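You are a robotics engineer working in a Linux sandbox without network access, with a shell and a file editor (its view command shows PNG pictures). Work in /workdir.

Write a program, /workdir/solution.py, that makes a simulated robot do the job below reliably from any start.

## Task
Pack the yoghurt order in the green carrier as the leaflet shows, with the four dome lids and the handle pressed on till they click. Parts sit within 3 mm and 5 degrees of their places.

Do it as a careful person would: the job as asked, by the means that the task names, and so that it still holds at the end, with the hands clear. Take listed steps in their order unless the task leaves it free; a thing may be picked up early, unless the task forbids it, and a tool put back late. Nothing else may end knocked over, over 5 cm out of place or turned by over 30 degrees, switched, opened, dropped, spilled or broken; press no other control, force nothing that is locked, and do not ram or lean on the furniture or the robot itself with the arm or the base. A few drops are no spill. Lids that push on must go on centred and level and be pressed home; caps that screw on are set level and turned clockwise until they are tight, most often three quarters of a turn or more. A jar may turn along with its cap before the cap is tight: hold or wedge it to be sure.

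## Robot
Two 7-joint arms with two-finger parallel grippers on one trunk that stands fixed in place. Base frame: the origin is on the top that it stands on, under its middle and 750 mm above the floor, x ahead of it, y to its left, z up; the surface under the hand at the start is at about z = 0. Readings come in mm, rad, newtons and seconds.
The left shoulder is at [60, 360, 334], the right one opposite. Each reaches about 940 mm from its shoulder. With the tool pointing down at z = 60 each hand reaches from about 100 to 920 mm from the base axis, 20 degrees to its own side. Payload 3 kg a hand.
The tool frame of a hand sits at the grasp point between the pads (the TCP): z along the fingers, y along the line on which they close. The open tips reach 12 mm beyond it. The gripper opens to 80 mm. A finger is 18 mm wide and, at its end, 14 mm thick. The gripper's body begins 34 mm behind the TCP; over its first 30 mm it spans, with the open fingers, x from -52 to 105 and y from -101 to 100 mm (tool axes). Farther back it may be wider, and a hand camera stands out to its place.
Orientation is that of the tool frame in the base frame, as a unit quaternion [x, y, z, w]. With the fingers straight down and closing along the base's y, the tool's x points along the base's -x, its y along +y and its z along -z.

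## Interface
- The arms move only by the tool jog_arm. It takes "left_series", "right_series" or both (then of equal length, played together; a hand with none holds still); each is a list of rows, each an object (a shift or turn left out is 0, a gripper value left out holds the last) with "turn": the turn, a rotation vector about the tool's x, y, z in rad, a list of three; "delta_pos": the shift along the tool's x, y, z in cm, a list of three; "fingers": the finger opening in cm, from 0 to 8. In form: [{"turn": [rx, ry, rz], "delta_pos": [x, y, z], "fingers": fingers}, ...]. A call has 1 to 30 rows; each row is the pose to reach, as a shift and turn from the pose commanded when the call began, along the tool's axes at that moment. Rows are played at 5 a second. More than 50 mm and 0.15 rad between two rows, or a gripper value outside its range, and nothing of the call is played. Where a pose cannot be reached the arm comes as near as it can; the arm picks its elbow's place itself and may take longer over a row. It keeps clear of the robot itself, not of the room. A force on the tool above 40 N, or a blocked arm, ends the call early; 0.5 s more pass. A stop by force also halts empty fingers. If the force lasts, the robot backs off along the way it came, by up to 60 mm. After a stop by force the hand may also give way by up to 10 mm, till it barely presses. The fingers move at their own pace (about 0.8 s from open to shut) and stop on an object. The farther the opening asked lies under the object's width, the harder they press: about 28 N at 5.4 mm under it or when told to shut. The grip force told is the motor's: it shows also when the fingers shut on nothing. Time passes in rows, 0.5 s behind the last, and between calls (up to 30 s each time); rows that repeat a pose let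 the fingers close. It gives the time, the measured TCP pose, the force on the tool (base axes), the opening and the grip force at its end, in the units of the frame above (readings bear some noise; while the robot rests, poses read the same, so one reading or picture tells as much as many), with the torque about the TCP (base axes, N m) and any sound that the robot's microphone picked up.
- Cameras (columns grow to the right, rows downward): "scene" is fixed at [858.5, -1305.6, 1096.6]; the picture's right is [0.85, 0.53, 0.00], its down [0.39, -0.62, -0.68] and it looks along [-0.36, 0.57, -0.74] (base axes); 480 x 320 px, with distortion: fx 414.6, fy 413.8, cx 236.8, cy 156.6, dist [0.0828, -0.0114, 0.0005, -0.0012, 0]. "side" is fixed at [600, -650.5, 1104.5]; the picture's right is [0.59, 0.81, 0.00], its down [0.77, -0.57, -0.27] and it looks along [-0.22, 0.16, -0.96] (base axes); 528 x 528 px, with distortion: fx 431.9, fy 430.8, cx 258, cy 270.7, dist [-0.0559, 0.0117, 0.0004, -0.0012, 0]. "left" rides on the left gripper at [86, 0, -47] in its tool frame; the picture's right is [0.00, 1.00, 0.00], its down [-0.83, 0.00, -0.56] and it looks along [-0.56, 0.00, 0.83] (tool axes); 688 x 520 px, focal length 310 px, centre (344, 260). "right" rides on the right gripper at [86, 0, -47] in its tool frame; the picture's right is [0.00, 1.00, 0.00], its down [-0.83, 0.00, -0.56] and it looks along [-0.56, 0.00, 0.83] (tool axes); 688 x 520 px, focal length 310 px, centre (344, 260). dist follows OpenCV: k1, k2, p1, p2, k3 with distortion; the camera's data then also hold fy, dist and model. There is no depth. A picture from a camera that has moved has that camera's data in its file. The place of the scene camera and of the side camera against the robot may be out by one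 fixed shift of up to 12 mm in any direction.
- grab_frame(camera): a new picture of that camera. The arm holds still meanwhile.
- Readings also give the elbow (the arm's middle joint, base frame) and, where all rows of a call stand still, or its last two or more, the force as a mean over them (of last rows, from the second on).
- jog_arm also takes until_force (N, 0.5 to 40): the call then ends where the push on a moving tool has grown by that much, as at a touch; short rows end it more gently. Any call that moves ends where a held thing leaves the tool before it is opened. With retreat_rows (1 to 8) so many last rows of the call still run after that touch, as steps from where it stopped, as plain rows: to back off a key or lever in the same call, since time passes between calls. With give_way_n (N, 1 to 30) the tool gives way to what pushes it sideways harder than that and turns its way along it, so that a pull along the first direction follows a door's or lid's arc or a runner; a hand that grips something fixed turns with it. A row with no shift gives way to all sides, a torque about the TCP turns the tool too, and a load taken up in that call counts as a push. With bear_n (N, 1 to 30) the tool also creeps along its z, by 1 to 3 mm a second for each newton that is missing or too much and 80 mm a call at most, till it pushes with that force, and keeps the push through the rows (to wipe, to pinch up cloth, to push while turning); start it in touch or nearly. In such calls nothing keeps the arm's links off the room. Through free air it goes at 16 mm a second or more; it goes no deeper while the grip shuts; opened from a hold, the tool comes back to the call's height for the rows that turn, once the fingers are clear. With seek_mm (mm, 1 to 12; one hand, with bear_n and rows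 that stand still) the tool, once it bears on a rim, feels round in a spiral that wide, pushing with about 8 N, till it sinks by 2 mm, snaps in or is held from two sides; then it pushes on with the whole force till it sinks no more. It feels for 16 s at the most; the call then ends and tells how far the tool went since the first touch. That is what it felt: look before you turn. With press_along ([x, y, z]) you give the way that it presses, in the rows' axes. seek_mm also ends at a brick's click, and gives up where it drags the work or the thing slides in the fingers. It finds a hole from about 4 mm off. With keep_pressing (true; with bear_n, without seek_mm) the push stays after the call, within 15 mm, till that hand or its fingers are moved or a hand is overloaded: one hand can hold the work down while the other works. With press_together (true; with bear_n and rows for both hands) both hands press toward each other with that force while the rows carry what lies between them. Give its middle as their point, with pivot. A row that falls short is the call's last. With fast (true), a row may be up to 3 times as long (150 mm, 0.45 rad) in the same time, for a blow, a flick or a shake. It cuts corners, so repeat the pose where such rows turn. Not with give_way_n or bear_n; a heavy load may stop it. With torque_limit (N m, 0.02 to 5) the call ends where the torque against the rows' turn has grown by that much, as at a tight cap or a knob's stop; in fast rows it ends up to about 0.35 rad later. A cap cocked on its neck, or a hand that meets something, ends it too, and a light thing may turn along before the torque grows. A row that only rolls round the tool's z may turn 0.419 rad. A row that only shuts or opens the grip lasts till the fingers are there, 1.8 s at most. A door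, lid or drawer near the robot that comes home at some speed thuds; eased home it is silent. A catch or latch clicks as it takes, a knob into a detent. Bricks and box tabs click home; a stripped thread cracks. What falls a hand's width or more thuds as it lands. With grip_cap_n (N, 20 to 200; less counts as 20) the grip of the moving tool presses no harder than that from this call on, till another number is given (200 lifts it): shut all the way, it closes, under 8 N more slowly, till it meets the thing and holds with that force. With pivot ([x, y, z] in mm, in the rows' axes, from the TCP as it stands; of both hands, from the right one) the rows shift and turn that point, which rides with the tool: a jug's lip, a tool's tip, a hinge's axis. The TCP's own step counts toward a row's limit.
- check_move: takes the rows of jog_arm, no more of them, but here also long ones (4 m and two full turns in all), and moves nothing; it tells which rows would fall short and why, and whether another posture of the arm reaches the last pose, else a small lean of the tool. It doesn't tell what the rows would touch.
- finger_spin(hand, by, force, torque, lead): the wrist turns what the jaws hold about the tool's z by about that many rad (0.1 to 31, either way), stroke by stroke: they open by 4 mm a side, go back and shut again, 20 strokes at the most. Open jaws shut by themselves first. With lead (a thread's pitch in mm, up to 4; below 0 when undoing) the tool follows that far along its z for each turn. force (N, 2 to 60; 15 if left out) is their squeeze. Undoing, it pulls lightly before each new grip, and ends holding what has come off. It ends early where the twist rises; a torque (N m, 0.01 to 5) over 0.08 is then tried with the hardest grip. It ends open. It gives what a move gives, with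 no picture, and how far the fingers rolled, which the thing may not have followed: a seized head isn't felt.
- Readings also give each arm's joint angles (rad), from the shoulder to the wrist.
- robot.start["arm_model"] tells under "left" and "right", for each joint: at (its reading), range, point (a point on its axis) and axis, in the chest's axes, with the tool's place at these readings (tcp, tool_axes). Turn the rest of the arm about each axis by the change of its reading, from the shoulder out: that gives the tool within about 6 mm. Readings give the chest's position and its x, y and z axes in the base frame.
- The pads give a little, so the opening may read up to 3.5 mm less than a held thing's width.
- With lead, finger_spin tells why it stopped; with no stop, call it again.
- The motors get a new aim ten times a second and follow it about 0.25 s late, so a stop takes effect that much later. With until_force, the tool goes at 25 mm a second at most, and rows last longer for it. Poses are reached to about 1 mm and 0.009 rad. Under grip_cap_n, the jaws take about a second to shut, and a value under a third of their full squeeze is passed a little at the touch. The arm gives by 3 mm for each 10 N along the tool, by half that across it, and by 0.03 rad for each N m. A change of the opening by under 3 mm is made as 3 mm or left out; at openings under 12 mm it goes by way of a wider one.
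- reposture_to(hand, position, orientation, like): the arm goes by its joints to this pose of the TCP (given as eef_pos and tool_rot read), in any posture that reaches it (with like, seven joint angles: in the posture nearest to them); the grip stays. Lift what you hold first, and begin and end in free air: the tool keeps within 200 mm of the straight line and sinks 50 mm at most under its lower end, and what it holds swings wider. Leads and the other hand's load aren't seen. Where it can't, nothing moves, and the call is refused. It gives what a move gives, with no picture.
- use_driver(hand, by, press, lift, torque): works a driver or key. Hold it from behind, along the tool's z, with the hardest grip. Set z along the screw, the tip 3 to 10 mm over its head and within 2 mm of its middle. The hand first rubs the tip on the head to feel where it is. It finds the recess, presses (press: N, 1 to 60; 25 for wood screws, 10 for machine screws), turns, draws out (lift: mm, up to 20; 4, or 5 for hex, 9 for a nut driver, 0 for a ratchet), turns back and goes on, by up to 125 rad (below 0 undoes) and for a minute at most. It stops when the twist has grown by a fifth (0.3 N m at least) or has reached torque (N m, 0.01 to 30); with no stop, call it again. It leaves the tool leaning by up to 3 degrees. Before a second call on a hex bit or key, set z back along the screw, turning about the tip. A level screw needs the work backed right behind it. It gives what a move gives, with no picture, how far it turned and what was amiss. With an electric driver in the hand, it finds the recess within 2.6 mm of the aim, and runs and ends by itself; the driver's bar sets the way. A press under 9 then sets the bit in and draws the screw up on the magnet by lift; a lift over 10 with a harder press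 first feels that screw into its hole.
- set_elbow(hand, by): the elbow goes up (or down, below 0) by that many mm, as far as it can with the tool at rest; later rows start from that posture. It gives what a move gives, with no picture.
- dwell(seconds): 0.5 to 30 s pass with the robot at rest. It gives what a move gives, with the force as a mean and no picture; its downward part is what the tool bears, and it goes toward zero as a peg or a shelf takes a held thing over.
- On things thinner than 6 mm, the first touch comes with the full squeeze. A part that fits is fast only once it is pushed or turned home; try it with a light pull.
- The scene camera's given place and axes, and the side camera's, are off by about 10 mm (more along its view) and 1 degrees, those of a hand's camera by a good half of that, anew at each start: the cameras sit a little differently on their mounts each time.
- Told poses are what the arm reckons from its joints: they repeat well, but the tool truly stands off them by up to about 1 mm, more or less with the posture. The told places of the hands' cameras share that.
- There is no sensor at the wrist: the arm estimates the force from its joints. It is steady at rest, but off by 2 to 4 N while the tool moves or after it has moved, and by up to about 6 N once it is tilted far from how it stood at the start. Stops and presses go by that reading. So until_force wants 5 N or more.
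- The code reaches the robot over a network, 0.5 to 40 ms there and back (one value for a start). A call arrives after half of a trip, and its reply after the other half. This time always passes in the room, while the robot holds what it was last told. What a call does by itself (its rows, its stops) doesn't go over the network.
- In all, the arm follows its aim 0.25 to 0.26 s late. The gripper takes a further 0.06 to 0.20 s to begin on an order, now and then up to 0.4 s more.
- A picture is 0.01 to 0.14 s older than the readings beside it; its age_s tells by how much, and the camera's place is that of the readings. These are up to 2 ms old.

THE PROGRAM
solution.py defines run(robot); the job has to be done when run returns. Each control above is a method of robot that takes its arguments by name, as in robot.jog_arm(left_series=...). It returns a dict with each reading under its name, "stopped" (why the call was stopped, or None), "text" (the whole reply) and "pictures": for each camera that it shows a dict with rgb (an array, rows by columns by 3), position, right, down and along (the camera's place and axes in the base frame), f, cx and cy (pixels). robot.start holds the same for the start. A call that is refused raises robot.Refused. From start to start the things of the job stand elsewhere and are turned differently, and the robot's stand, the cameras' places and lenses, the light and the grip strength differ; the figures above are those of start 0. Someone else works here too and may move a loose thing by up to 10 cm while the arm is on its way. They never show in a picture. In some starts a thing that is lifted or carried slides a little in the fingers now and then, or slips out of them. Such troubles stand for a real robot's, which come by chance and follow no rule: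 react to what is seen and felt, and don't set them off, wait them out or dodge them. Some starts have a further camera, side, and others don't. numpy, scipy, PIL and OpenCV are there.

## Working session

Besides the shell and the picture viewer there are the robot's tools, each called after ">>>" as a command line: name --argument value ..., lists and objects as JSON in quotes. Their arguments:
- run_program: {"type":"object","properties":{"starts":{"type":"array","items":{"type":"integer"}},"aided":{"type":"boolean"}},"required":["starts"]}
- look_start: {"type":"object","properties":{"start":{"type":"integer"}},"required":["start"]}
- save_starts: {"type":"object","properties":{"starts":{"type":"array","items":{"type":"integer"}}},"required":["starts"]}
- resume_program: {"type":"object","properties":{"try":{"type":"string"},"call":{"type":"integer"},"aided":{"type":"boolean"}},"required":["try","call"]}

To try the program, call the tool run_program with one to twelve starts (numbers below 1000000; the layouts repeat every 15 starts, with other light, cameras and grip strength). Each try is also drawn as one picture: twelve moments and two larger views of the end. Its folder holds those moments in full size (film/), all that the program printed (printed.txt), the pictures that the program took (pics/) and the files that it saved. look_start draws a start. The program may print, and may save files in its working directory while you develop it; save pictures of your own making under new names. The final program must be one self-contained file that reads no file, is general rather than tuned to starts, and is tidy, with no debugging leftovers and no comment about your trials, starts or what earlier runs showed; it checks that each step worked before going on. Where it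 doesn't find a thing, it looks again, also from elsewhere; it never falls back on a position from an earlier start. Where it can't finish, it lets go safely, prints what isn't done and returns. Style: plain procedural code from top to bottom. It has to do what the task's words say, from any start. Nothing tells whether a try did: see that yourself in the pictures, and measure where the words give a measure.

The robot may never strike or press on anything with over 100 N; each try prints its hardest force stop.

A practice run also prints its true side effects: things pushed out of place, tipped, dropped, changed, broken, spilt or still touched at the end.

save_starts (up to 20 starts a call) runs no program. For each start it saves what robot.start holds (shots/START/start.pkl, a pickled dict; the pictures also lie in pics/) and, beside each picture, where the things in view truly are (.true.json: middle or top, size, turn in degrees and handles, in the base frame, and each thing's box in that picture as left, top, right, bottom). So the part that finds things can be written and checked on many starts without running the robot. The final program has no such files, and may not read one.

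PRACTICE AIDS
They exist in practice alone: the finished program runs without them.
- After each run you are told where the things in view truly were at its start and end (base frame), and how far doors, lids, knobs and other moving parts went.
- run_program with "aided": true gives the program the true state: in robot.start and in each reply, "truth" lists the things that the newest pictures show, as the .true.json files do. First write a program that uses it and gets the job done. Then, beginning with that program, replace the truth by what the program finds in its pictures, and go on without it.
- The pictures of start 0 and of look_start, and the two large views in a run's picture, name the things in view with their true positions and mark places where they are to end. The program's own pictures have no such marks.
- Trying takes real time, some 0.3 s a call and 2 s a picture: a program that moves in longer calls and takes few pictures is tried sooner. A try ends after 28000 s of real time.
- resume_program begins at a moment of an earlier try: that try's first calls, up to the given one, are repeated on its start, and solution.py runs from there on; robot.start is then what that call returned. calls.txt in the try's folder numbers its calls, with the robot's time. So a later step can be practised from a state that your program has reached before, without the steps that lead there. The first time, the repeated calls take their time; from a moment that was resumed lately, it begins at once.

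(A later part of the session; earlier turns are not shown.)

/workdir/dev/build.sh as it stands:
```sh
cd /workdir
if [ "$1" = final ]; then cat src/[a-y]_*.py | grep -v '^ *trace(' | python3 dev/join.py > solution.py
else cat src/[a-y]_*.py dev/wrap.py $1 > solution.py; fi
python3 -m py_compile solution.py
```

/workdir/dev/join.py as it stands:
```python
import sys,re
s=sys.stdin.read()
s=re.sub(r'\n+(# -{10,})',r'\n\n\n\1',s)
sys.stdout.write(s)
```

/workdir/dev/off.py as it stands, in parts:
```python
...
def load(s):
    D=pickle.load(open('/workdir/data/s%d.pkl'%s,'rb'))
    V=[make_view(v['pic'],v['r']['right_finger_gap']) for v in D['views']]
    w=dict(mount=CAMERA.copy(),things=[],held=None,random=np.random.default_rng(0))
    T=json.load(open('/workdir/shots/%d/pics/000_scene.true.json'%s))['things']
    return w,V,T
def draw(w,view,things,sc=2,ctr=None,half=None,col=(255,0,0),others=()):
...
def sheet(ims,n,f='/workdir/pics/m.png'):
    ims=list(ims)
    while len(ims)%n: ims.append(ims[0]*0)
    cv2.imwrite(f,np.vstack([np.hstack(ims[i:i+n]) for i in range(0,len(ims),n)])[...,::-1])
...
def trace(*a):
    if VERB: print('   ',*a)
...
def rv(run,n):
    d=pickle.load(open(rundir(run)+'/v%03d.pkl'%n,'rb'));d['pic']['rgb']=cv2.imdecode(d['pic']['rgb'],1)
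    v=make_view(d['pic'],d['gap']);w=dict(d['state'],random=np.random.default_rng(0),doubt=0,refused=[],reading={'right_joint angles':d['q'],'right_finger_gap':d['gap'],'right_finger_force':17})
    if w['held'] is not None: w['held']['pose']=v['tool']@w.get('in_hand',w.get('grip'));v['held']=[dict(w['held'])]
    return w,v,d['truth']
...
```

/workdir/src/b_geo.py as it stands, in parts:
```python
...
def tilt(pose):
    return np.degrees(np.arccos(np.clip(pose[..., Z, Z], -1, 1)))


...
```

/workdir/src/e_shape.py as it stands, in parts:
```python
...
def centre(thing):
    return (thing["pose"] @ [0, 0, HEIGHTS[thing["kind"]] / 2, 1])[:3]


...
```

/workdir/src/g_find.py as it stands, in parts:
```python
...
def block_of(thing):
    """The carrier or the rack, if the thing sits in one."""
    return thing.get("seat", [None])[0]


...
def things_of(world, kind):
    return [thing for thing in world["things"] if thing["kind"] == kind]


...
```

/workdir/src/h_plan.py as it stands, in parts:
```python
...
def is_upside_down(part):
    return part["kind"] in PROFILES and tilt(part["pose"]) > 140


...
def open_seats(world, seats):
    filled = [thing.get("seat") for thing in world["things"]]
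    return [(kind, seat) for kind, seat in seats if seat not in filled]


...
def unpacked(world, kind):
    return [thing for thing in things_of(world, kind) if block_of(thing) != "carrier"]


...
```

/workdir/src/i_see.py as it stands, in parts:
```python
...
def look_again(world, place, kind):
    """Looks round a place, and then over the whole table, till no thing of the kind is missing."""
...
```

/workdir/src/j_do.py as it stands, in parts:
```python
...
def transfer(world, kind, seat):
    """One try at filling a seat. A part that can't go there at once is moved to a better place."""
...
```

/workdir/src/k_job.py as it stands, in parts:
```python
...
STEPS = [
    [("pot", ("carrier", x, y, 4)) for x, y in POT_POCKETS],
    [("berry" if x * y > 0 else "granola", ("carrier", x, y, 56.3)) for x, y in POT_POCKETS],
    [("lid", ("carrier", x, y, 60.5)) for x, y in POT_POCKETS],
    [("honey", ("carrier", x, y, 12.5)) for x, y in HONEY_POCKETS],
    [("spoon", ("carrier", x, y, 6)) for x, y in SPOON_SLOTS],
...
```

```bash
cd /workdir && cat src/j_do.py src/k_job.py dev/wrap.py dev/res.py dev/x3.py dev/t60.py
```

```text
# ---------------------------------------------------------------- taking and placing a part

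TOUCH = 8
CLICKING, PRESSES = ("lid", "handle"), (22, 30)
HANDOVER = shift(540, -75, 300) @ turn(X, -np.pi / 2) @ turn(Z, np.pi / 2)  # a part's pose between the two hands


def holds(world):
    if world["held"] is None or world["reading"]["right_finger_force"] < 1.5:
        return False
    width = world["grip"]["width"]
    return 0.75 * width - 1 < finger_gap(world) < width + 6


def let_go(world, gap, height):
    set_fingers(world, gap)
    world["held"] = None
    glide(world, raised(world["aim"], height), 15, until_force=20)
    refresh_obstacles(world)


def see_held(world, view):
    """Measures how the part sits in the fingers, where it may slide and turn. A lid goes oval there."""
    part, bare, tool = world["held"], [dict(view, held=[])], view["tool"]
    if not is_flat(world["grip"]):
        squash = max(1 - finger_gap(world) / 59, 0) * (part["kind"] == "lid")
        shape = np.diag([1 + 0.18 * squash, 1 - squash, 1, 1])
        rock, bias = (2, 1) if part["kind"] == "spoon" else (0.7, 1.4)
        poses = tool @ turn(Y, np.radians([0, 5, -5, 10, -10, 18, -18])) @ world["in_hand"] @ shape
        before = scored(world, dict(part, pose=poses[0]), bare, [])
        seen = fit(world, before, bare, [1.5, 0.5, 1.5, rock, 2, rock], tool, [])
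        slid = best_fit(world, part, poses, bare, [3, 0.6, 3, rock, 3.5, rock], tool, [])
        if slid["score"] * min(slid["points"] / (seen["points"] + 1), 1) > bias * seen["score"] + 0.03:
            seen = slid
        seen["pose"] = seen["pose"] @ np.linalg.inv(shape)
        trace("held", before["score"], seen["score"], seen["points"], *turned(np.linalg.inv(view["tool"]) @ seen["pose"], world["in_hand"], part), finger_gap(world), world["reading"]["right_finger_force"], truth(world, seen), "SLID" * (seen is slid))
        if seen["points"] > 14 and seen["score"] > max(0.3, before["score"] + 0.12 * (part["kind"] in PLATES)):
            world["in_hand"] = np.linalg.inv(tool) @ seen["pose"]
    part["pose"] = tool @ world["in_hand"]
    trace("   in hand", truth(world, part))


def is_flat(grip):
    """Whether a grip is on the faces of a flat part, so that the camera sees the part edge-on."""
    return grip["width"] < 10


def pick(world, plan):
    """Takes a part and lifts it, and tells whether it is in the hand."""
    part, grip = plan["part"], plan["grip"]
    part["pose"] = plan["tool"] @ np.linalg.inv(grip["pose"])
    set_fingers(world, grip["opening"])
    if not travel(world, plan["joints"]):
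        return False
    for height in (32, 0):
        view = look(world)
        if block_of(part):
            follow(world, block_of(part), [view])
        seen = fit(world, part, [view], [0, 0.7, 0, 0.7, 0, 0.3] if is_flat(grip) else small_spread(part))
        trace("see", seen["score"], seen["points"], centre(seen) - centre(part), tilt(seen["pose"]), truth(world, seen))
        if not is_there(world, seen, [view], 0.5 if part["kind"] in PLATES else 0.8):
            let_go(world, grip["opening"], 5 if height else PICK_HOVER - 32)
            return False
        part.update(seen)
        target = raised(part["pose"] @ grip["pose"], height)
        glide(world, target, 8, until_force=TOUCH + 2)
        if norm(between(world["aim"], target)[0]) > 4:
            let_go(world, grip["opening"], 40)
            return False
    if "feels" in grip:
        glide(world, shift(z=-9) @ target, 1, until_force=TOUCH - 2)
        trace("felt", tool_pose(world)[Z, 3] - target[Z, 3], world["reading"]["right_contact_force"])
    set_fingers(world, 0)
    world.update(held=part, grip=grip, in_hand=np.linalg.inv(world["aim"]) @ part["pose"])
    trace("gripped", finger_gap(world), world["reading"]["right_finger_force"])
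    if not holds(world):
        let_go(world, grip["opening"], PICK_HOVER)
        return False
    part.pop("seat", None)
    refresh_obstacles(world)
    glide(world, raised(world["aim"], PICK_HOVER), 12)
    trace("lifted", finger_gap(world), world["reading"]["right_finger_force"])
    if holds(world):
        see_held(world, look(world))
    return holds(world)


def bring(world, goals):
    """Carries the held part till it hovers over a goal, and gives the plan for setting it there."""
    for attempt in range(4):
        plan = plan_place(world, world["held"], dict(world["grip"], pose=np.linalg.inv(world["in_hand"])), goals, 40)
        trace("bring", plan and (round(plan["cost"], 1), plan["drop"], plan["joints"]))
        if plan and travel(world, plan["joints"]) and holds(world):
            return dict(plan, in_hand=world["in_hand"])
        if plan is None or not holds(world):
            break
        world["doubt"] += 2
    return None


def aim_at_seat(world, seat, view):
    """Where the view puts a seat: in the carrier, or on what is packed below it."""
    pose = seat_pose(world, seat)
    below = [thing for thing in world["things"] if thing.get("seat", ())[:3] == seat[:3]]
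    if below:
        top = max(below, key=lambda thing: thing["seat"][3])
        seen = fit(world, top, [view], [1, 1, 0.5, 0, 0, 0])
        trace("below", seen["score"], seen["points"], centre(seen) - centre(top), (top["pose"] - pose)[:2, 3])
        if seen["score"] > 0.3 and seen["points"] > 25:
            top["pose"] = seen["pose"]
        pose[:2, 3] = top["pose"][:2, 3]
    return pose


def line_up(world, plan, height, nudge=0):
    """Looks at the held part and its seat, and moves it to a height over the seat.

    A nudge is an angle by which the part's foot is swung. Gives the tool's pose for the part to be
    home; None if the part or the seat's block is gone, or if the part has turned since the plan was made.
    """
    view = look(world)
    if not holds(world):
        return None
    see_held(world, view)
    if not follow(world, block_of(plan["goal"]), [view]) or norm(between(plan["in_hand"], world["in_hand"])[1]) > 0.1:
        return None
    stance = np.linalg.inv(plan["goal"]["poses"][0]) @ plan["pose"]
    target = aim_at_seat(world, plan["goal"]["seat"], view) @ stance @ np.linalg.inv(turn(Y, nudge) @ world["in_hand"])
    glide(world, shift(z=height) @ target, 8, until_force=TOUCH + 2)
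    return target


def push_home(world, target, clicking):
    """Lowers the held part into its seat, and tells whether it went all the way, or else clicked."""
    clicks = world["clicks"]
    glide(world, shift(z=3 * clicking) @ target, 2.5, until_force=TOUCH)
    trace("inserted", tool_pose(world)[Z, 3] - target[Z, 3], world["reading"]["right_contact_force"], finger_gap(world))
    if not clicking:
        return tool_pose(world)[Z, 3] - target[Z, 3] < 4.5 and holds(world)
    for force in PRESSES:
        if world["clicks"] == clicks and tool_pose(world)[Z, 3] - target[Z, 3] < (12 if force == PRESSES[0] else 6):
            glide(world, shift(z=-force / 2 - 3) @ target, 1, until_force=force)
            trace("pressed", force, tool_pose(world)[Z, 3] - target[Z, 3], world["reading"]["right_contact_force"], finger_gap(world))
            glide(world, tool_pose(world), 3)
    return world["clicks"] > clicks


def insert(world, plan):
    """Puts the held part into its seat, and tells whether it went home. A flat part may have to feel for its slot."""
    kind = world["held"]["kind"]
    entry = SEAT_DEPTH[kind] - plan["drop"] + 6
    nudges = [0, 0]
    if kind in PLATES:
        step = 3.5 / world["grip"]["pose"][Z, 3]
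        nudges += [side * angle for angle in np.arange(step, 0.3 if is_flat(world["grip"]) else 1.5 * step, step)
                   for side in (1, -1)]
    if line_up(world, plan, entry) is None:
        return False
    for nudge in nudges:
        target = line_up(world, plan, entry, nudge)
        if target is None:
            return False
        if push_home(world, target, kind in CLICKING and block_of(plan["goal"]) == "carrier"):
            world["held"]["pose"] = shift(z=-plan["drop"]) @ target @ turn(Y, nudge) @ world["in_hand"]
            return True
        glide(world, shift(z=entry + 4) @ target, 6)
    return False


def sits_in(world, part, seat):
    off = between(seat_pose(world, seat), part["pose"])[0]
    slack = 4.5 if part["kind"] in PLATES else 3
    return norm(off[:2]) < slack and abs(off[Z]) < slack and tilt(part["pose"]) < 5


def confirm(world, part, seat):
    """Looks whether a part that was let go sits in its seat."""
    for second_look in (False, True):
        views = look_around(world, centre(part), 3) if second_look else [look(world)]
        if views and follow(world, seat[0], views):
            seen = fit(world, part, views, small_spread(part))
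            trace("confirm", seen["score"], seen["points"], between(seat_pose(world, seat), seen["pose"])[0], tilt(seen["pose"]), truth(world, seen))
            if is_there(world, seen, views) and sits_in(world, seen, seat):
                part["pose"][:2, 3] = seen["pose"][:2, 3]
                return True
    return False


def set_aside(world):
    """Sets the held part down on the mat or in the rack, if it can."""
    part = world["held"]
    plan = bring(world, spare_goals(world, part))
    if plan and block_of(plan["goal"]):
        seat_held(world, plan["goal"]["seat"])
    elif plan:
        see_held(world, look(world))
        target = plan["pose"] @ np.linalg.inv(world["in_hand"])
        glide(world, shift(z=8) @ target, 8, until_force=TOUCH + 2)
        if glide(world, shift(z=-12) @ target, 1.5, until_force=TOUCH - 2):
            glide(world, shift(z=PICK_HOVER) @ target, 8)
        else:
            part["pose"] = tool_pose(world) @ world["in_hand"]
            trace("set aside", centre(part), tilt(part["pose"]))
            let_go(world, world["grip"]["opening"], PICK_HOVER)


def turn_over(world):
    """Hands a part that is held by its foot to the left hand, which stands it upright on the mat."""
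    part = world["held"]
    _, tips, width, opening, _ = GRIPS[part["kind"]][0]
    grip = top_grip(tips, 0, 0)
    tools = [shift(*spot, MAT_TOP) @ turn(Z, yaw) @ grip for spot in spare_spots(world, part, LEFT_SHOULDER)
             for yaw in (0, -0.5, 0.5, -1) if norm(spot - LEFT_SHOULDER[:2]) < 750]
    tools = [tool for tool in tools if hand_room(tool, hand_boxes(opening), world["cloud"], 0) > 12]
    joints, _ = best_posture(world, HANDOVER[None] @ np.linalg.inv(world["in_hand"]), world["reading"]["right_joint angles"])
    trace("turn over", len(tools), joints)
    if not tools or joints is None or not travel(world, joints) or not holds(world):
        return
    see_held(world, look(world))
    taking = part["pose"] @ turn(Z, -np.pi / 2) @ grip
    set_fingers(world, opening, "left")
    if glide_left(world, taking @ shift(z=-70)) and glide_left(world, taking, 6, until_force=TOUCH + 2):
        set_fingers(world, 0, "left")
        trace("left grip", world["reading"]["left_finger_gap"], finger_gap(world))
        if world["reading"]["left_finger_gap"] > 0.7 * width:
            set_fingers(world, world["grip"]["opening"])
            world["held"] = None
        else:
            set_fingers(world, opening, "left")
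    glide_left(world, taking @ shift(z=-170), 20)
    if world["held"] is None:
        part["pose"] = tools[0] @ np.linalg.inv(grip)
        look_at(world, (400, -750, 20), 375, 0, 30)
        glide_left(world, shift(z=220) @ tools[0], 25)
        glide_left(world, shift(z=15) @ tools[0], 20, until_force=TOUCH + 4)
        glide_left(world, shift(z=-12) @ tools[0], 1.5, until_force=TOUCH - 2)
        set_fingers(world, opening, "left")
    park_left_arm(world)


def seat_held(world, seat):
    """Puts the held part into a seat and lets go, and tells whether it sits there."""
    part = world["held"]
    for attempt in range(3):
        place = bring(world, [seat_goal(world, part["kind"], seat)])
        if place and insert(world, place):
            let_go(world, world["grip"]["width"] + LOOSE, place["hover"])
            clicked = part["kind"] in CLICKING and seat[0] == "carrier"
            if clicked or confirm(world, part, seat):
                part["seat"] = seat
            break
        if not place or not holds(world):
            break
        glide(world, shift(z=PLACE_HOVER) @ world["aim"], 8)
        look_again(world, seat_pose(world, seat)[:3, 3], seat[0])
    return "seat" in part


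def transfer(world, kind, seat):
    """One try at filling a seat. A part that can't go there at once is moved to a better place."""
    plan = plan_next(world, kind, seat)
    if plan is None:
        trace("no plan", kind)
        parts = unpacked(world, kind)
        return look_again(world, centre(parts[0]) if parts else seat_pose(world, seat)[:3, 3], kind)
    part = plan["part"]
    trace("PLAN", kind, seat[1:3], centre(part), tilt(part["pose"]), "cost", plan["cost"], "lean", np.degrees(np.arctan2(plan["grip"]["pose"][Z, X], -plan["grip"]["pose"][Z, Z])), "w", plan["grip"]["width"], "feels" * ("feels" in plan["grip"]), "drop", plan.get("place", {}).get("drop"), "place" in plan and plan["place"]["goal"].get("seat") == seat)
    if pick(world, plan):
        if "place" not in plan:
            turn_over(world)
        elif plan["place"]["goal"].get("seat") == seat and seat_held(world, seat):
            return
        for attempt in range(3):
            if holds(world):
                set_aside(world)
        if holds(world):
            glide(world, shift(z=-world["aim"][Z, 3]) @ world["aim"], 5, until_force=TOUCH)
    if world["held"]:
        trace("LOST", finger_gap(world), world["reading"]["right_finger_force"], tool_pose(world)[:3, 3])
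        part["pose"] = tool_pose(world) @ world["in_hand"]
        let_go(world, world["grip"]["opening"], 20)
        forget(world, part)
    look_again(world, centre(part), kind)
# ---------------------------------------------------------------- the job

# The leaflet's steps: each part's kind and its seat.
STEPS = [
    [("pot", ("carrier", x, y, 4)) for x, y in POT_POCKETS],
    [("berry" if x * y > 0 else "granola", ("carrier", x, y, 56.3)) for x, y in POT_POCKETS],
    [("lid", ("carrier", x, y, 60.5)) for x, y in POT_POCKETS],
    [("honey", ("carrier", x, y, 12.5)) for x, y in HONEY_POCKETS],
    [("spoon", ("carrier", x, y, 6)) for x, y in SPOON_SLOTS],
    [("handle", ("carrier", 0, 0, 8))],
]


def pack(world):
    """Goes through the leaflet's steps. Seats near the arm's foot are hardest, so they come first."""
    for step in STEPS:
        for kind, seat in sorted(step, key=lambda item: norm(seat_pose(world, item[1])[:2, 3] - SHOULDER[:2])):
            for attempt in range(7):
                if open_seats(world, [(kind, seat)]) and world["vain_searches"] < 3:
                    world["doubt"] = attempt / 2
                    transfer(world, kind, seat)
        if open_seats(world, step):
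            return


def run(robot):
    world = dict(robot=robot, reading=robot.start, clicks=0, doubt=0, vain_searches=0, floor=160, things=[], held=None, refused=[],
                 random=np.random.default_rng(0))
    world["aim"] = tool_pose(world)
    refresh_obstacles(world)
    glide(world, shift(z=max(330 - world["aim"][Z, 3], 0)) @ world["aim"])
    if park_left_arm(world) and take_stock(world):
        pack(world)
        look_at(world, centre(things_of(world, "carrier")[0]), 380, 0, 34)
    left = [kind for step in STEPS for kind, _ in open_seats(world, step)]
    print("Not packed: " + ", ".join(left) if left else "The order is packed.")


# ======== dev wrapper
import pickle as _pk, time as _tm, traceback as _tb
_G = dict(world=None, n=0, f=None, minx=999, t0=_tm.time(), truth=[])
_NAME={'pot':'yoghurt pot','berry':'berry tub','granola':'granola tub','honey':'honey portion','lid':'dome lid','spoon':'birch spoon','carrier':'pot carrier'}
np.set_printoptions(precision=1, suppress=True, linewidth=200)
def _fmt(a):
    if isinstance(a,(float,np.floating)): return '%.2f'%a
    return str(a).replace("np.float64","")
def trace(*a):
    w=_G['world']
    _G['f'].write('%6.1f c%d '%(w['reading']['t'] if w else 0,_G.get('calls',0))+' '.join(map(_fmt,a))+'\n');_G['f'].flush()
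def turned(a,b,part):
    c=np.r_[0,0,HEIGHTS[part['kind']]/2,1]
    return (a@c-b@c)[:3],np.degrees(Rotation.from_matrix(a[:3,:3]@b[:3,:3].T).as_rotvec())
def truth(world,t):
    T=[a for a in _G['truth'] or [] if a['name']==_NAME.get(t['kind'])]
    if not T: return ''
    a=min(T,key=lambda a:norm(centre(t)-a['centre']));d=centre(t)-a['centre']
    return 'err %s tilt %s'%(d,a.get('tilt')) if norm(d)<25 else ''
_note=note
def note(world,reply):
    _G['world']=world;_G['calls']=_G.get('calls',0)+1
    want=world['aim'];ok=_note(world,reply)
    _G['minx']=min(_G['minx'],reply['right_elbow'][0])
    if 'left the tool' in str(reply['stopped']) or 'thud' in str(reply.get('heard')): trace('SLIP',world['held'] and world['held']['kind'],tool_pose(world)[:3,3],finger_gap(world))
    if not ok or reply.get('heard'): trace('   !',reply['stopped'] and reply['stopped'].replace('(right hand): the force on the tool changed by as much as was asked','FORCE').split('; the comm')[0][:90],reply.get('heard'),between(want,tool_pose(world))[0],np.array(reply['right_joint angles']) if not reply['stopped'] else '')
    return ok
def grab(world):
    r=world['robot'].grab_frame(camera='right');_G['truth']=r.get('truth');_G['calls']=_G.get('calls',0)+1
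    p=r['pictures']['right'];n=_G['n'];_G['n']+=1
    _pk.dump(dict(pic=dict(p,rgb=cv2.imencode('.png',p['rgb'])[1]),gap=finger_gap(world),truth=r.get('truth'),state={k:v for k,v in world.items() if k not in ('robot','reading','cloud','tree','random')},q=world['reading']['right_joint angles'],call=_G['calls']),open('v%03d.pkl'%n,'wb'))
    trace('   view',n)
    return p
_find_way=find_way
def find_way(world,goal,straight):
    way=_find_way(world,goal,straight)
    if way is None: trace('   NO WAY',np.array(world['reading']['right_joint angles']),goal)
    return way
_run=run
def run(robot):
    _G['f']=open('log.txt','w')
    try: _run(robot)
    except Exception:
        print(_tb.format_exc()[-900:]);trace(_tb.format_exc())
    print('t %.0f real %.0f views %d elbow %.0f'%(_G['world']['reading']['t'],_tm.time()-_G['t0'],_G['n'],_G['minx']))
def _run(robot):
    import os
    run,n=RESUME
    d=_pk.load(open('/workdir/runs/%s/v%03d.pkl'%(run,n),'rb'))
    world=dict(d['state'],robot=robot,reading=robot.start,random=np.random.default_rng(0))
    if 'right_eef_pos' not in robot.start: world['reading']=robot.dwell(seconds=0.5)
    world['aim']=tool_pose(world);refresh_obstacles(world);_G['world']=world
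    resumed(world)
    left = [kind for step in STEPS for kind, _ in open_seats(world, step)]
    print("Not packed: " + ", ".join(left) if left else "The order is packed.")
def resumed(world): pack(world)

def drop(world,rnd,moving):
    """dev: lets the held part fall, at rest or while moving towards the carrier"""
    rows=[{'fingers':(finger_gap(world)+8)/10}]*2
    if moving:
        to=things_of(world,'carrier')[0]['pose'][:3,3]-world['aim'][:3,3];to[2]=0;to/=norm(to)
        n=int(rnd.integers(3,6));end=shift(*(to*rnd.uniform(15,35)*n+[0,0,rnd.uniform(5,20)*n]))@world['aim']
        if hand_room(np.array([end,(end+world['aim'])/2]),moving_boxes(world),world['cloud'],8).min()>8:
            mv=between(world['aim'],end)[0]
            rows=[{'delta_pos':list(mv*(i+1)/n/10)} for i in range(n)];rows[-3]['fingers']=(finger_gap(world)+8)/10;world['aim']=end
    note(world,world['robot'].jog_arm(right_series=rows));note(world,world['robot'].dwell(seconds=1.5))
    trace('DROP',world['held']['kind'],moving,tool_pose(world)[:3,3])
_pack=pack
def pack(world):
    rnd=np.random.default_rng(int(abs(things_of(world,'carrier')[0]['pose'][0,3])*1000))
    plates=STEPS[4:];del STEPS[4:];_pack(world);STEPS.extend(plates)
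    for kind,seat in [plates[0][0],plates[0][1],plates[1][0],plates[0][2]]:
        world['doubt']=2;plan=plan_next(world,kind,seat)
        if plan and pick(world,plan):
            part=world['held'];drop(world,rnd,rnd.uniform()<.6)
            part['pose']=tool_pose(world)@world['in_hand'];let_go(world,world['grip']['opening'],20);forget(world,part);refresh_obstacles(world)
            trace('AROUND',kind,_G['n']);look_around(world,[*centre(part)[:2],30],3,0)
            trace('TRUE',[(a['centre'],a['tilt']) for a in _G['truth'] if a['name']=='birch spoon'])
exec(open('dev/off.py').read())
VERB=True
for a in sys.argv[1:]:
    run,n,kind=a.split(',');n=int(n);w,_,T=rv(run,n+2);V=[rv(run,n+i)[1] for i in range(3)];refresh_obstacles(w);t0=time.time()
    w.setdefault('slots',[(t['kind'],t['seat']) for t in rv(run,25)[0]['things'] if block_of(t)=='rack'])
    n0=len(w['things']);find_kind(w,V,kind,dropped_guesses);refresh_obstacles(w);new=w['things'][n0:]
    print(a,[(centre(t),int(tilt(t['pose'])),round(t['score'],2),t.get('seat')) for t in new],'%.0f s'%(time.time()-t0))
    for t in new:
      if 'seat' in t: continue
      for clear in (0,1):
        if clear:
            if kind!='spoon': continue
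            w['things']=[o for o in w['things'] if o is t or o['kind']!='spoon'];refresh_obstacles(w)
        step=[s for s in STEPS if s[0][0]==kind][0];o=[]
        for k,seat in open_seats(w,step)+[(kind,None)]:
            p=plan_transfer(w,t,[seat_goal(w,kind,seat)] if seat else spare_goals(w,t))
            if p:
                z=p['grip']['pose'][:3,2];o.append('%.0f l%.0f%s d%d %s'%(p['cost'],np.degrees(np.arctan2(-z[1]-z[0],-z[2])),'F'*('feels' in p['grip']),p['place']['drop'],block_of(p['place']['goal'])))
            else: o.append('-')
        print('    ',clear,o,'%.0f s'%(time.time()-t0))
```

```bash
cd /workdir && cat dev/off.py dev/p.py dev/lg.sh dev/dg.py dev/t28.py; grep -n "view 8[0-9]\|SLIP\|LOST" runs/012_start8/log.txt | head -20; ls runs/012_start8 | head
```

```text
import pickle,time,sys,json,glob
for f in sorted(glob.glob(__import__('os').environ.get('SRC','/workdir/src')+'/[a-y]_*.py')): exec(compile(open(f).read(),f,'exec'))
np.set_printoptions(precision=2,suppress=True,linewidth=200)
cv2.setNumThreads(1)
def load(s):
    D=pickle.load(open('/workdir/data/s%d.pkl'%s,'rb'))
    V=[make_view(v['pic'],v['r']['right_finger_gap']) for v in D['views']]
    w=dict(mount=CAMERA.copy(),things=[],held=None,random=np.random.default_rng(0))
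    T=json.load(open('/workdir/shots/%d/pics/000_scene.true.json'%s))['things']
    return w,V,T
def draw(w,view,things,sc=2,ctr=None,half=None,col=(255,0,0),others=()):
    rgb=(255*(view['rgb']/255.)**0.75).astype('uint8')
    if ctr is None: M=np.array([[sc,0,0],[0,sc,0.]]);size=(int(688*sc),int(520*sc))
    else:
        u=project(w,view,np.array([ctr],float))[0];M=np.array([[sc,0,half*sc-u[0]*sc],[0,sc,half*sc-u[1]*sc]]);size=(int(2*half*sc),)*2
    im=cv2.warpAffine(rgb,M,size,flags=cv2.INTER_CUBIC)
    for t in things:
        P=carried(t['pose'],edges(t['kind'],(np.linalg.inv(t['pose'])@camera_pose(w,view))[:3,3])[0])
        P=P[in_sight(w,dict(view,held=[]),P,[o for o in others if o is not t])]
        if len(P)==0: continue
        for u in project(w,view,P):
            u=M@np.r_[u,1]
            if np.abs(u).max()<5000: cv2.circle(im,(int(round(u[0]*16)),int(round(u[1]*16))),12,col,-1,cv2.LINE_AA,4)
    return im
def sheet(ims,n,f='/workdir/pics/m.png'):
    ims=list(ims)
    while len(ims)%n: ims.append(ims[0]*0)
    cv2.imwrite(f,np.vstack([np.hstack(ims[i:i+n]) for i in range(0,len(ims),n)])[...,::-1])
def yaw_of(P): return np.degrees(np.arctan2(P[1,0],P[0,0]))
def pk(f):
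    d=pickle.load(open(f,'rb'));return make_view(d['pic'],d['r']['right_finger_gap'])
VERB=False
def trace(*a):
    if VERB: print('   ',*a)
NAME={'pot':'yoghurt pot','berry':'berry tub','granola':'granola tub','honey':'honey portion','lid':'dome lid','spoon':'birch spoon','carrier':'pot carrier'}
def report(w,T):
    out=[]
    for kind in COUNTS:
        txt=kind[:3]+':'
        for t in things_of(w,kind):
            tr=min(T,key=lambda a:norm(centre(t)-a['centre']));d=centre(t)-tr['centre']
            txt+=' %.2f'%t.get('score',0)+('(e%.1f z%.1f t%d/%d)'%(norm(d[:2]),d[2],tilt(t['pose']),tr['tilt']) if norm(d)<12 and tr['name']==NAME.get(kind) else '[%d,%d,%.0f t%d]'%(*centre(t),tilt(t['pose'])))
        out.append(txt+' MISSING'*missing(w,kind))
    return out
def rundir(run): return glob.glob('/workdir/runs/%03d_*'%run)[0] if isinstance(run,int) else '/workdir/runs/%03d_start%s'%(int(run.split(':')[0]),run.split(':')[1])
def rv(run,n):
    d=pickle.load(open(rundir(run)+'/v%03d.pkl'%n,'rb'));d['pic']['rgb']=cv2.imdecode(d['pic']['rgb'],1)
    v=make_view(d['pic'],d['gap']);w=dict(d['state'],random=np.random.default_rng(0),doubt=0,refused=[],reading={'right_joint angles':d['q'],'right_finger_gap':d['gap'],'right_finger_force':17})
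    if w['held'] is not None: w['held']['pose']=v['tool']@w.get('in_hand',w.get('grip'));v['held']=[dict(w['held'])]
    return w,v,d['truth']
def turned(*a): return ()
def truth(*a): return ''
def sub(f,a,b):
    s=open('/workdir/src/'+f).read();assert s.count(a)==1,(f,a,s.count(a));open('/workdir/src/'+f,'w').write(s.replace(a,b))
def cut(f,a,z,b):
    s=open('/workdir/src/'+f).read();assert s.count(a)==1,(f,a,s.count(a));i=s.index(a);j=s.index(z,i+1) if z else len(s);open('/workdir/src/'+f,'w').write(s[:i]+b+s[j:])
# lg.sh run start [from to] : log without views
sed -n "${3:-1},${4:-\$}p" /workdir/runs/$(printf %03d $1)_start$2/log.txt | awk '/   view /{v=v" "$NF;next}{if(v!=""){n=split(v,a," ");printf "[v%s%s] ",a[1],(n>1?"-"a[n]:"");v=""};print}' | sed 's/ *stopped in row//; s/(right hand): the force on the tool changed by as much as was asked; the commanded pose now *l*/FORCE/; s/np.float64//g; s/  */ /g; s/\[ /[/g' | cut -c1-${W:-170}
import sys,glob,re
import numpy as np
def nums(s): return [float(x) for x in re.findall(r'-?\d+\.\d*',s)]
for d in sorted(glob.glob('/workdir/runs/%03d_*'%int(sys.argv[1]))):
    if len(sys.argv)>2 and d.split('start')[1] not in sys.argv[2:]: continue
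    print('==',d.split('/')[-1]);plan=None;last=None;v=0;ref=0;prevp=None
    for l in open(d+'/log.txt'):
        l=re.sub(r'\s+',' ',l).replace('[ ','[').strip();t=l.split(' ')
        if len(t)<3: continue
        k=t[2];show=False
        if k=='view': v=t[3];continue
        if k=='PLAN':
            key=l.split('PLAN')[1].split('[')[0];c=float(l.split('cost ')[1].split()[0])
            show=key==prevp or c>10 or l.endswith('False');prevp=key;plan=t[3]
        elif k=='stock': show='{}' not in l
        elif k=='see': show=float(t[3])<.3 or np.abs(nums(l.split('[')[1])[:3]).max()>3.5
        elif k=='held': show=float(t[4])<.3 or np.abs(nums(l.split('[')[1])[:3]).max()>3.2 or np.abs(nums(l.split('[')[2])[:3]).max()>4
        elif k=='inserted': show=float(t[3])>(5 if plan in('lid','handle') else 3.2)
        elif k=='confirm': show=float(t[3])<.35 or np.abs(nums(l.split('[')[1])[:3]).max()>2.2
        elif k in('carrier','rack'): show=float(t[3])<.42 or np.abs(nums(l.split('[')[1])[:3]).max()>2.2
        elif k=='!':
            show='snap' not in l and not ('FORCE' in l and last in('carrier','below') )
        elif k=='REFUSED': ref+=1
        elif k in('SLIP','LOST','gone','no','NO','set') or 'Traceback' in l: show=True
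        elif k=='bring': show='None' in l
        last=k
        if show: print('  %s v%s %s: %s'%(t[1],v,plan,' '.join(t[2:]).replace('stopped in row','row')[:125]))
    if ref: print('  refusals',ref)
exec(open('dev/off.py').read())
ims=[]
for a in sys.argv[1:]:
    run,n,k=a.split(',');n=int(n);w,v,_=rv(run,n)
    if k=='h': h=w['held']
    else:
        ray=camera_pose(w,v)@[0,-20,170,1];h=min(things_of(w,k),key=lambda t:norm(centre(t)-ray[:3]))
    d=norm(centre(h)-camera_pose(w,v)[:3,3]);half=min(125,int(17000/d))
    im=draw(w,v,[h],180/half,centre(h),half);im=cv2.resize(im,(360,360));cv2.putText(im,'%s %d'%(run,n),(4,20),0,.7,(255,255,0),2);ims.append(im)
sheet(ims,4)
210: 337.2 c201 SLIP lid [ 398.4 -434.   178.2] 32.70
212: 337.2 c201 LOST 32.70 0.10 [ 398.4 -434.   178.2]
246: 418.4 c243    view 80
250: 436.4 c246    view 81
252: 438.2 c248    view 82
256: 443.3 c252    view 83
259: 447.0 c254    view 84
263: 448.9 c256    view 85
271: 468.1 c267    view 86
273: 470.6 c269    view 87
277: 476.1 c273    view 88
280: 480.0 c276    view 89
588: 874.2 c561 SLIP lid [ 414.6 -715.9   43. ] 35.00
779:1083.8 c721 LOST 53.10 19.20 [ 372.9 -538.2  242.6]
780:1085.4 c722 SLIP lid [ 372.2 -537.4  242.4] 77.90
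calls.txt
film
film.png
log.txt
pics
printed.txt
solution.py
v000.pkl
v001.pkl
v002.pkl
```

```bash
cd /workdir && W=150 sh dev/lg.sh 12 8 200 300; sed -n 262,272p runs/012_start8/calls.txt | cut -c1-120; grep -n "lid" runs/012_start8/printed.txt | head
```

```text
 307.2 c191 PLAN lid (45, 45) [459.7 -533.3 20.7] 0.43 cost 3.36 lean 50.00 w 58 drop 0 True
[v65] 328.0 c194 see 0.49 152 [1. -0.4 0.5] 3.79 
[v66] 329.8 c196 see 0.44 152 [0.3 -0.2 1.4] 3.24 
 333.6 c198 gripped 50.80 16.40
 335.1 c199 lifted 50.20 17.20
[v67] 335.1 c200 held 0.24 0.37 120 [-0.5 -0.5 0.7] [0.2 -6.4 -0.2] 50.20 17.20 
 335.1 c200 bring ((1.9), 0, array([0.2, -0. , 0. , 2.8, -0.5, 1.3, -0.2]))
 337.2 c201 SLIP lid [398.4 -434. 178.2] 32.70
 337.2 c201 ! stopped (right hand): the held thing left the tool thud [-21.6 -16.9 -3.9] 
 337.2 c201 LOST 32.70 0.10 [398.4 -434. 178.2]
[v68-70] 345.8 c209 carrier 0.56 555 [-0.8 0.1 0. ]
 345.8 c209 cands lid [((0.45), 487, -380, 20)]
 345.8 c209 PLAN lid (45, 45) [442.5 -741.7 20.6] 0.21 cost 4.12 lean 50.00 w 58 drop 0 True
[v71] 367.8 c212 see 0.48 152 [0.9 -2. -0.5] 2.48 err [0.4 0.3 0.1] tilt 0
[v72] 369.6 c214 see 0.46 152 [0.2 -0.3 -0.1] 0.87 err [0.5 -0.1 0. ] tilt 0
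 373.5 c216 gripped 51.20 17.40
 375.0 c217 lifted 51.20 16.90
[v73] 375.0 c218 held 0.34 0.35 126 [-1. -0.2 -0.3] [0.2 -0.9 -0.2] 51.20 16.90 err [0.3 0.2 -0.6] tilt 0 
 375.0 c218 bring ((1.1), 0, array([-0.7, -0. , 0.2, 2.8, 0.3, 1.3, 0.1]))
[v74] 379.6 c221 held 0.34 0.36 126 [-0.6 -0. 0.8] [-0. -0.1 -0.2] 51.20 17.10 err [-0.4 0.4 -2. ] tilt 1 
 379.6 c221 carrier 0.47 68 [0.6 -0.2 0. ]
 379.6 c221 below 0.00 0 [0. 0. 0.] [-0.9 0.2]
[v75] 381.4 c223 held 0.36 0.37 118 [-0. -0. 0.] [0.1 -0.1 -0.2] 51.20 16.70 err [-0.4 -0.3 -1.6] tilt 1 
 381.4 c223 carrier 0.51 70 [0. 0. -0.1]
 381.4 c223 below 0.00 0 [0. 0. 0.] [-0.9 0.2]
 385.4 c225 inserted 3.16 [-0.4, -0.6, 1.6] 58.40
 388.4 c226 ! 13 FORCE snap [9. 0.4 -8.2] 
 388.4 c226 pressed 22 -1.84 [0.7, -1.2, 3.4] 58.70
 392.5 c229 PLAN lid (-45, 45) [347.4 -900.2 17. ] 10.13 cost 2.81 lean 30.00 w 58 drop 0 True
[v76] 405.1 c232 see 0.49 156 [0.6 -0.6 1. ] 11.38 
[v77] 406.8 c234 see 0.03 156 [0.3 1. -0.1] 10.99 
[v78-80] 418.4 c243 gone lid [348. -900.9 18. ] 0.04
 418.4 c243 cands lid [((0.58), 301, -977, 14)]
 418.4 c243 PLAN lid (-45, 45) [443. -895. 18.1] 9.47 cost 3.42 lean 40.00 w 58 drop 0 True
[v81] 436.4 c246 see 0.45 152 [1. -0.6 -0.5] 10.94 
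[v82] 438.2 c248 see 0.40 152 [0.1 -0. -0.8] 10.74 
 441.8 c250 gripped 52.10 16.00
 443.3 c251 lifted 51.20 18.20
[v83] 443.3 c252 held 0.27 0.37 131 [-0.5 -0.1 -0.3] [-0.6 1.1 -0.7] 51.20 18.20 
 443.3 c252 bring ((0.7), 0, array([-0.6, -0.1, -0. , 2.8, 0.1, 1.2, 0.1]))
[v84] 447.0 c254 held 0.43 0.45 132 [0.3 -0. -0.3] [0.1 0.4 -0.3] 51.20 18.20 
 447.0 c254 carrier 0.63 125 [-0.5 0.3 -0.5]
 447.0 c254 below 0.00 0 [0. 0. 0.] [-0.3 0.8]
[v85] 448.9 c256 held 0.26 0.40 128 [0.9 -0.6 -0.5] [-0.2 -0.2 -0.2] 54.80 31.10 
 448.9 c256 carrier 0.55 106 [0.7 -0.6 0.3]
 448.9 c256 below 0.00 0 [0. 0. 0.] [-0.3 0.8]
 452.4 c258 inserted 3.34 [0.4, -0.5, 2.8] 58.70
 454.9 c259 ! 10 FORCE snap [8.2 -0.3 -12. ] 
 454.9 c259 pressed 22 0.44 [0.2, 0.1, 3.8] 58.70
 459.3 c262 PLAN lid (45, -45) [487.1 -380.2 19.7] 18.66 cost 1.44 lean 20.00 w 58 drop 0 True
[v86] 468.1 c267 see 0.28 156 [1.4 1.9 0.9] 21.82 
[v87] 470.6 c269 see 0.21 156 [0.8 1.4 0.9] 22.41 
 474.4 c271 gripped 54.10 17.90
 476.1 c272 lifted 53.50 17.10
[v88] 476.1 c273 held 0.14 0.19 134 [-0.2 0.5 -2.2] [-0.3 -1.3 -0. ] 53.50 17.10 
 476.1 c273 bring ((0.4), 0, array([-0.2, -0.2, 0.1, 2.8, 0.1, 0.8, 0. ]))
[v89] 480.0 c276 held 0.13 0.21 134 [-1.3 0.6 -0.4] [-0.4 -0.7 -0.1] 53.50 17.00 
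 480.0 c276 carrier 0.65 161 [-0.1 0.4 0.3]
 480.0 c276 below 0.43 40 [-0.1 -0.2 0. ] [-0.6 0.7]
[v90] 481.8 c278 held 0.16 0.34 134 [2.8 -0.4 1.9] [-0.2 -24.3 -0.1] 53.50 16.60 SLID
 481.8 c278 carrier 0.67 149 [0.1 0.1 0.1]
[v91-93] 491.0 c285 carrier 0.62 359 [-0.3 -0.4 0.1]
 491.0 c285 bring ((0.6), 0, array([-0.2, 0.1, 0.1, 2.5, -0.1, 1.3, -0. ]))
[v94] 494.0 c287 held 0.16 0.28 134 [-0.6 -0.3 1.9] [-0. 0.7 -0. ] 53.10 18.40 
 494.0 c287 carrier 0.63 165 [0. 0.2 -0.2]
 494.0 c287 below 0.00 0 [0. 0. 0.] [-0.8 0.4]
 495.7 c288 ! 3 FORCE None [7.3 0.1 -8.5] 
[v95] 495.7 c289 held 0.15 0.27 133 [-0.4 -0.3 1.7] [0.1 0.2 0. ] 53.10 18.60 
 495.7 c289 carrier 0.62 163 [-0.1 0.1 -0.1]
 495.7 c289 below 0.00 0 [0. 0. 0.] [-0.8 0.4]
262 459.3 s jog_arm
263 463.8 s jog_arm
264 464.7 s reposture_to
265 466.9 s reposture_to
266 468.1 s reposture_to
267 468.1 s grab_frame
268 470.6 s jog_arm
269 470.6 s grab_frame
270 472.5 s jog_arm
271 474.4 s jog_arm
272 476.1 s jog_arm
1:Not packed: lid, honey, honey, spoon, spoon, spoon, spoon, handle
```

```bash
cd /workdir && cat > dev/t61.py <<'E'
exec(open('dev/off.py').read())
ims=[]
for a in sys.argv[1:]:
    run,n=a.split(',');w,v,T=rv(run,int(n));im=draw(w,v,[],1);cv2.putText(im,a,(4,20),0,.7,(255,255,0),2);ims.append(im)
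sheet(ims,2)
E
python3 dev/t61.py 12:8,86 12:8,87 12:8,88 12:8,89
```

```text
(no output)
```

View /workdir/pics/m.png

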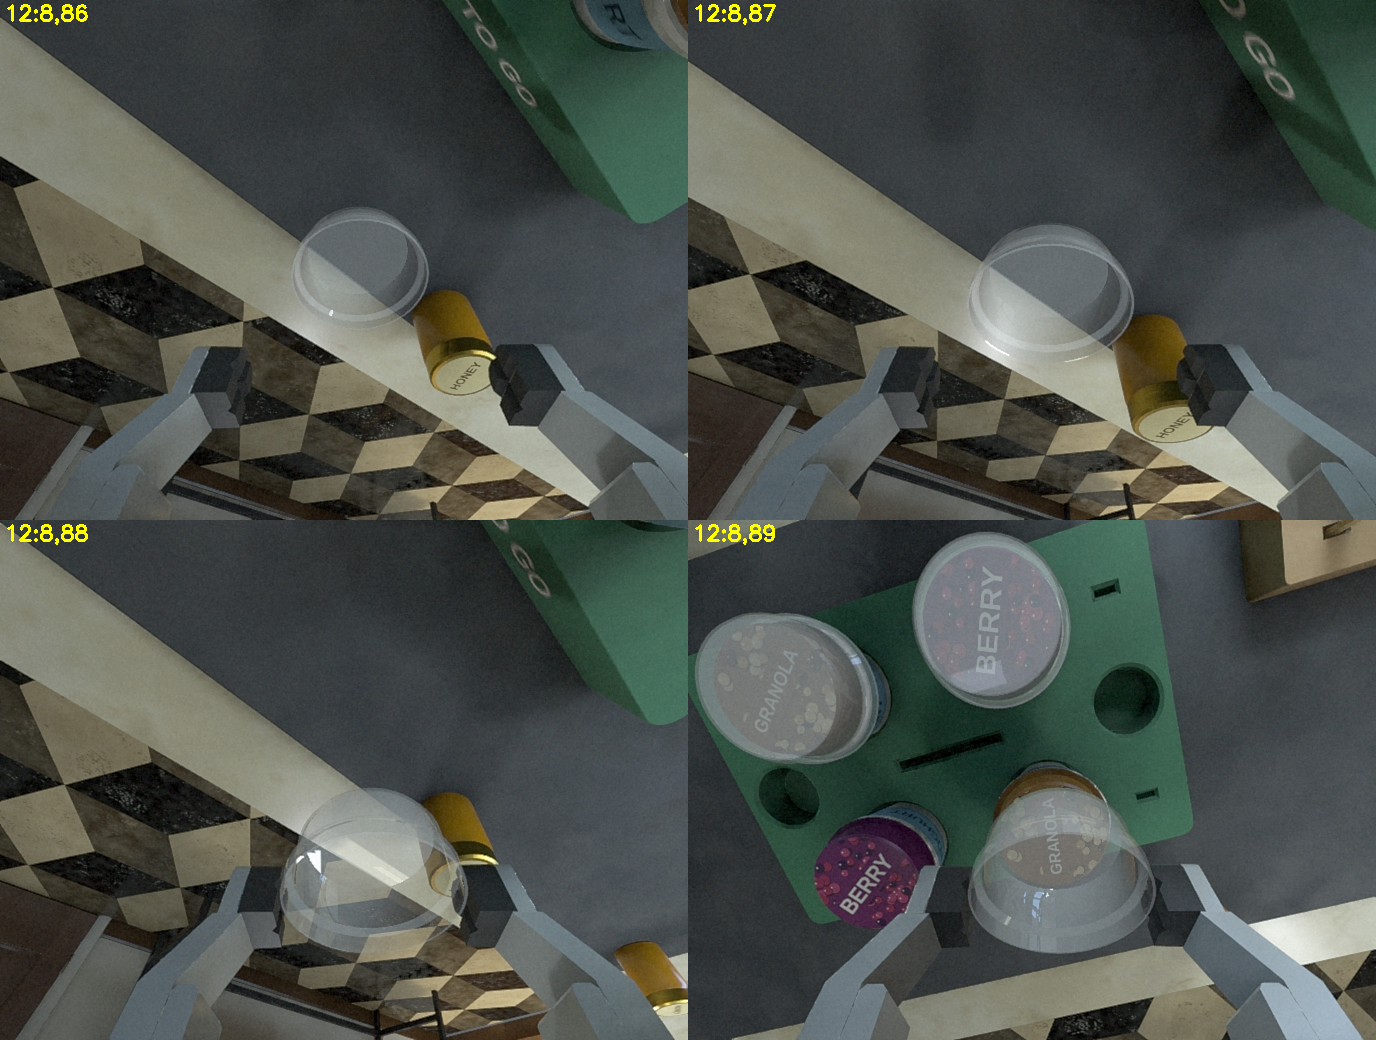

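```bash
cd /workdir && python3 - <<'E'
import pickle
for n in (67,68,69,70): print(n,pickle.load(open('runs/012_start8/v%03d.pkl'%n,'rb'))['call'])
E
sed -n 199,210p runs/012_start8/calls.txt
cat > dev/x4.py <<'E'
RESUME=('012_start8',68)
def resumed(world):
    world['slots']=[(t['kind'],t['seat']) for t in world['things'] if block_of(t)=='rack']
    look_again(world,[398,-434,170],'lid')
    L=[t for t in things_of(world,'lid') if is_upside_down(t)]
    trace('UPSIDE',[(centre(t),tilt(t['pose'])) for t in L])
    for t in unpacked(world,'lid'):
        if not is_upside_down(t): t['seat']=('carrier',0,0,0,0)
    kind,seat=open_seats(world,STEPS[2])[0]
    for i in range(4):
        if open_seats(world,[(kind,seat)]): transfer(world,kind,seat)
E
cat dev/res.py dev/x4.py > /tmp/x.py; sh dev/build.sh /tmp/x.py
```

```text
67 200
68 205
69 207
70 209
199 335.1 s jog_arm
200 335.1 s grab_frame
201 337.2 s reposture_to
202 338.7 s jog_arm
203 340.0 s jog_arm
204 341.0 s reposture_to
205 341.0 s grab_frame
206 342.8 s reposture_to
207 342.8 s grab_frame
208 345.8 s reposture_to
209 345.8 s grab_frame
210 365.0 s jog_arm
```

>>> resume_program --try "012_start8" --call 204 --aided true

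```text
start 8: the program ran to its end; ended at 460 s after 64 calls; force stops 0; side effects: none; picture: runs/016_start8/film.png
truly, at the start (base frame, mm): pot carrier middle [308.0, -452.0, 25.0], turned 90.0 degrees; yoghurt pot middle [175.0, -676.0, 38.0], turned -43.0 degrees; granola tub middle [500.0, -165.0, 19.0], turned 173.0 degrees; birch spoon middle [258.0, -237.0, 62.0], turned 90.0 degrees; yoghurt pot middle [250.0, -880.0, 38.0], turned -115.0 degrees; berry tub middle [507.0, -395.0, 18.0], turned 138.0 degrees; birch spoon middle [257.0, -187.0, 62.0], turned 90.0 degrees; yoghurt pot middle [367.0, -625.0, 38.0], turned -179.0 degrees; granola tub middle [372.0, -272.0, 19.0], turned -114.0 degrees; birch spoon middle [257.0, -137.0, 62.0], turned 90.0 degrees; yoghurt pot middle [302.0, -790.0, 38.0], turned -7.0 degrees; berry tub middle [332.0, -54.0, 19.0], turned -142.0 degrees; birch spoon middle [257.0, -87.0, 62.0], turned 90.0 degrees; honey portion middle [467.0, -58.0, 31.0], turned 73.0 degrees; honey portion middle [483.0, -317.0, 31.0], turned -159.0 degrees; dome lid middle [443.0, -744.0, 20.0], turned 46.0 degrees
truly, at the end (base frame, mm): pot carrier middle [309.0, -451.0, 25.0], turned 90.0 degrees; yoghurt pot middle [265.0, -495.0, 42.0], turned -6.0 degrees; granola tub middle [265.0, -496.0, 75.0], turned 132.0 degrees; birch spoon middle [258.0, -237.0, 62.0], turned 90.0 degrees; yoghurt pot middle [355.0, -405.0, 42.0], turned -58.0 degrees; berry tub middle [354.0, -495.0, 75.0], turned 125.0 degrees; birch spoon middle [257.0, -187.0, 62.0], turned 90.0 degrees; yoghurt pot middle [355.0, -495.0, 42.0], turned -155.0 degrees; granola tub middle [354.0, -405.0, 75.0], turned 172.0 degrees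; birch spoon middle [257.0, -137.0, 62.0], turned 90.0 degrees; yoghurt pot middle [263.0, -406.0, 42.0], turned -5.0 degrees; berry tub middle [263.0, -406.0, 75.0], turned 158.0 degrees; birch spoon middle [257.0, -87.0, 62.0], turned 90.0 degrees; honey portion middle [467.0, -58.0, 31.0], turned 73.0 degrees; honey portion middle [483.0, -317.0, 31.0], turned -159.0 degrees; dome lid middle [443.0, -744.0, 20.0], turned 46.0 degrees
Not packed: lid, lid, lid, honey, honey, spoon, spoon, spoon, spoon, handle
t 460 real 214 views 18 elbow -0
```

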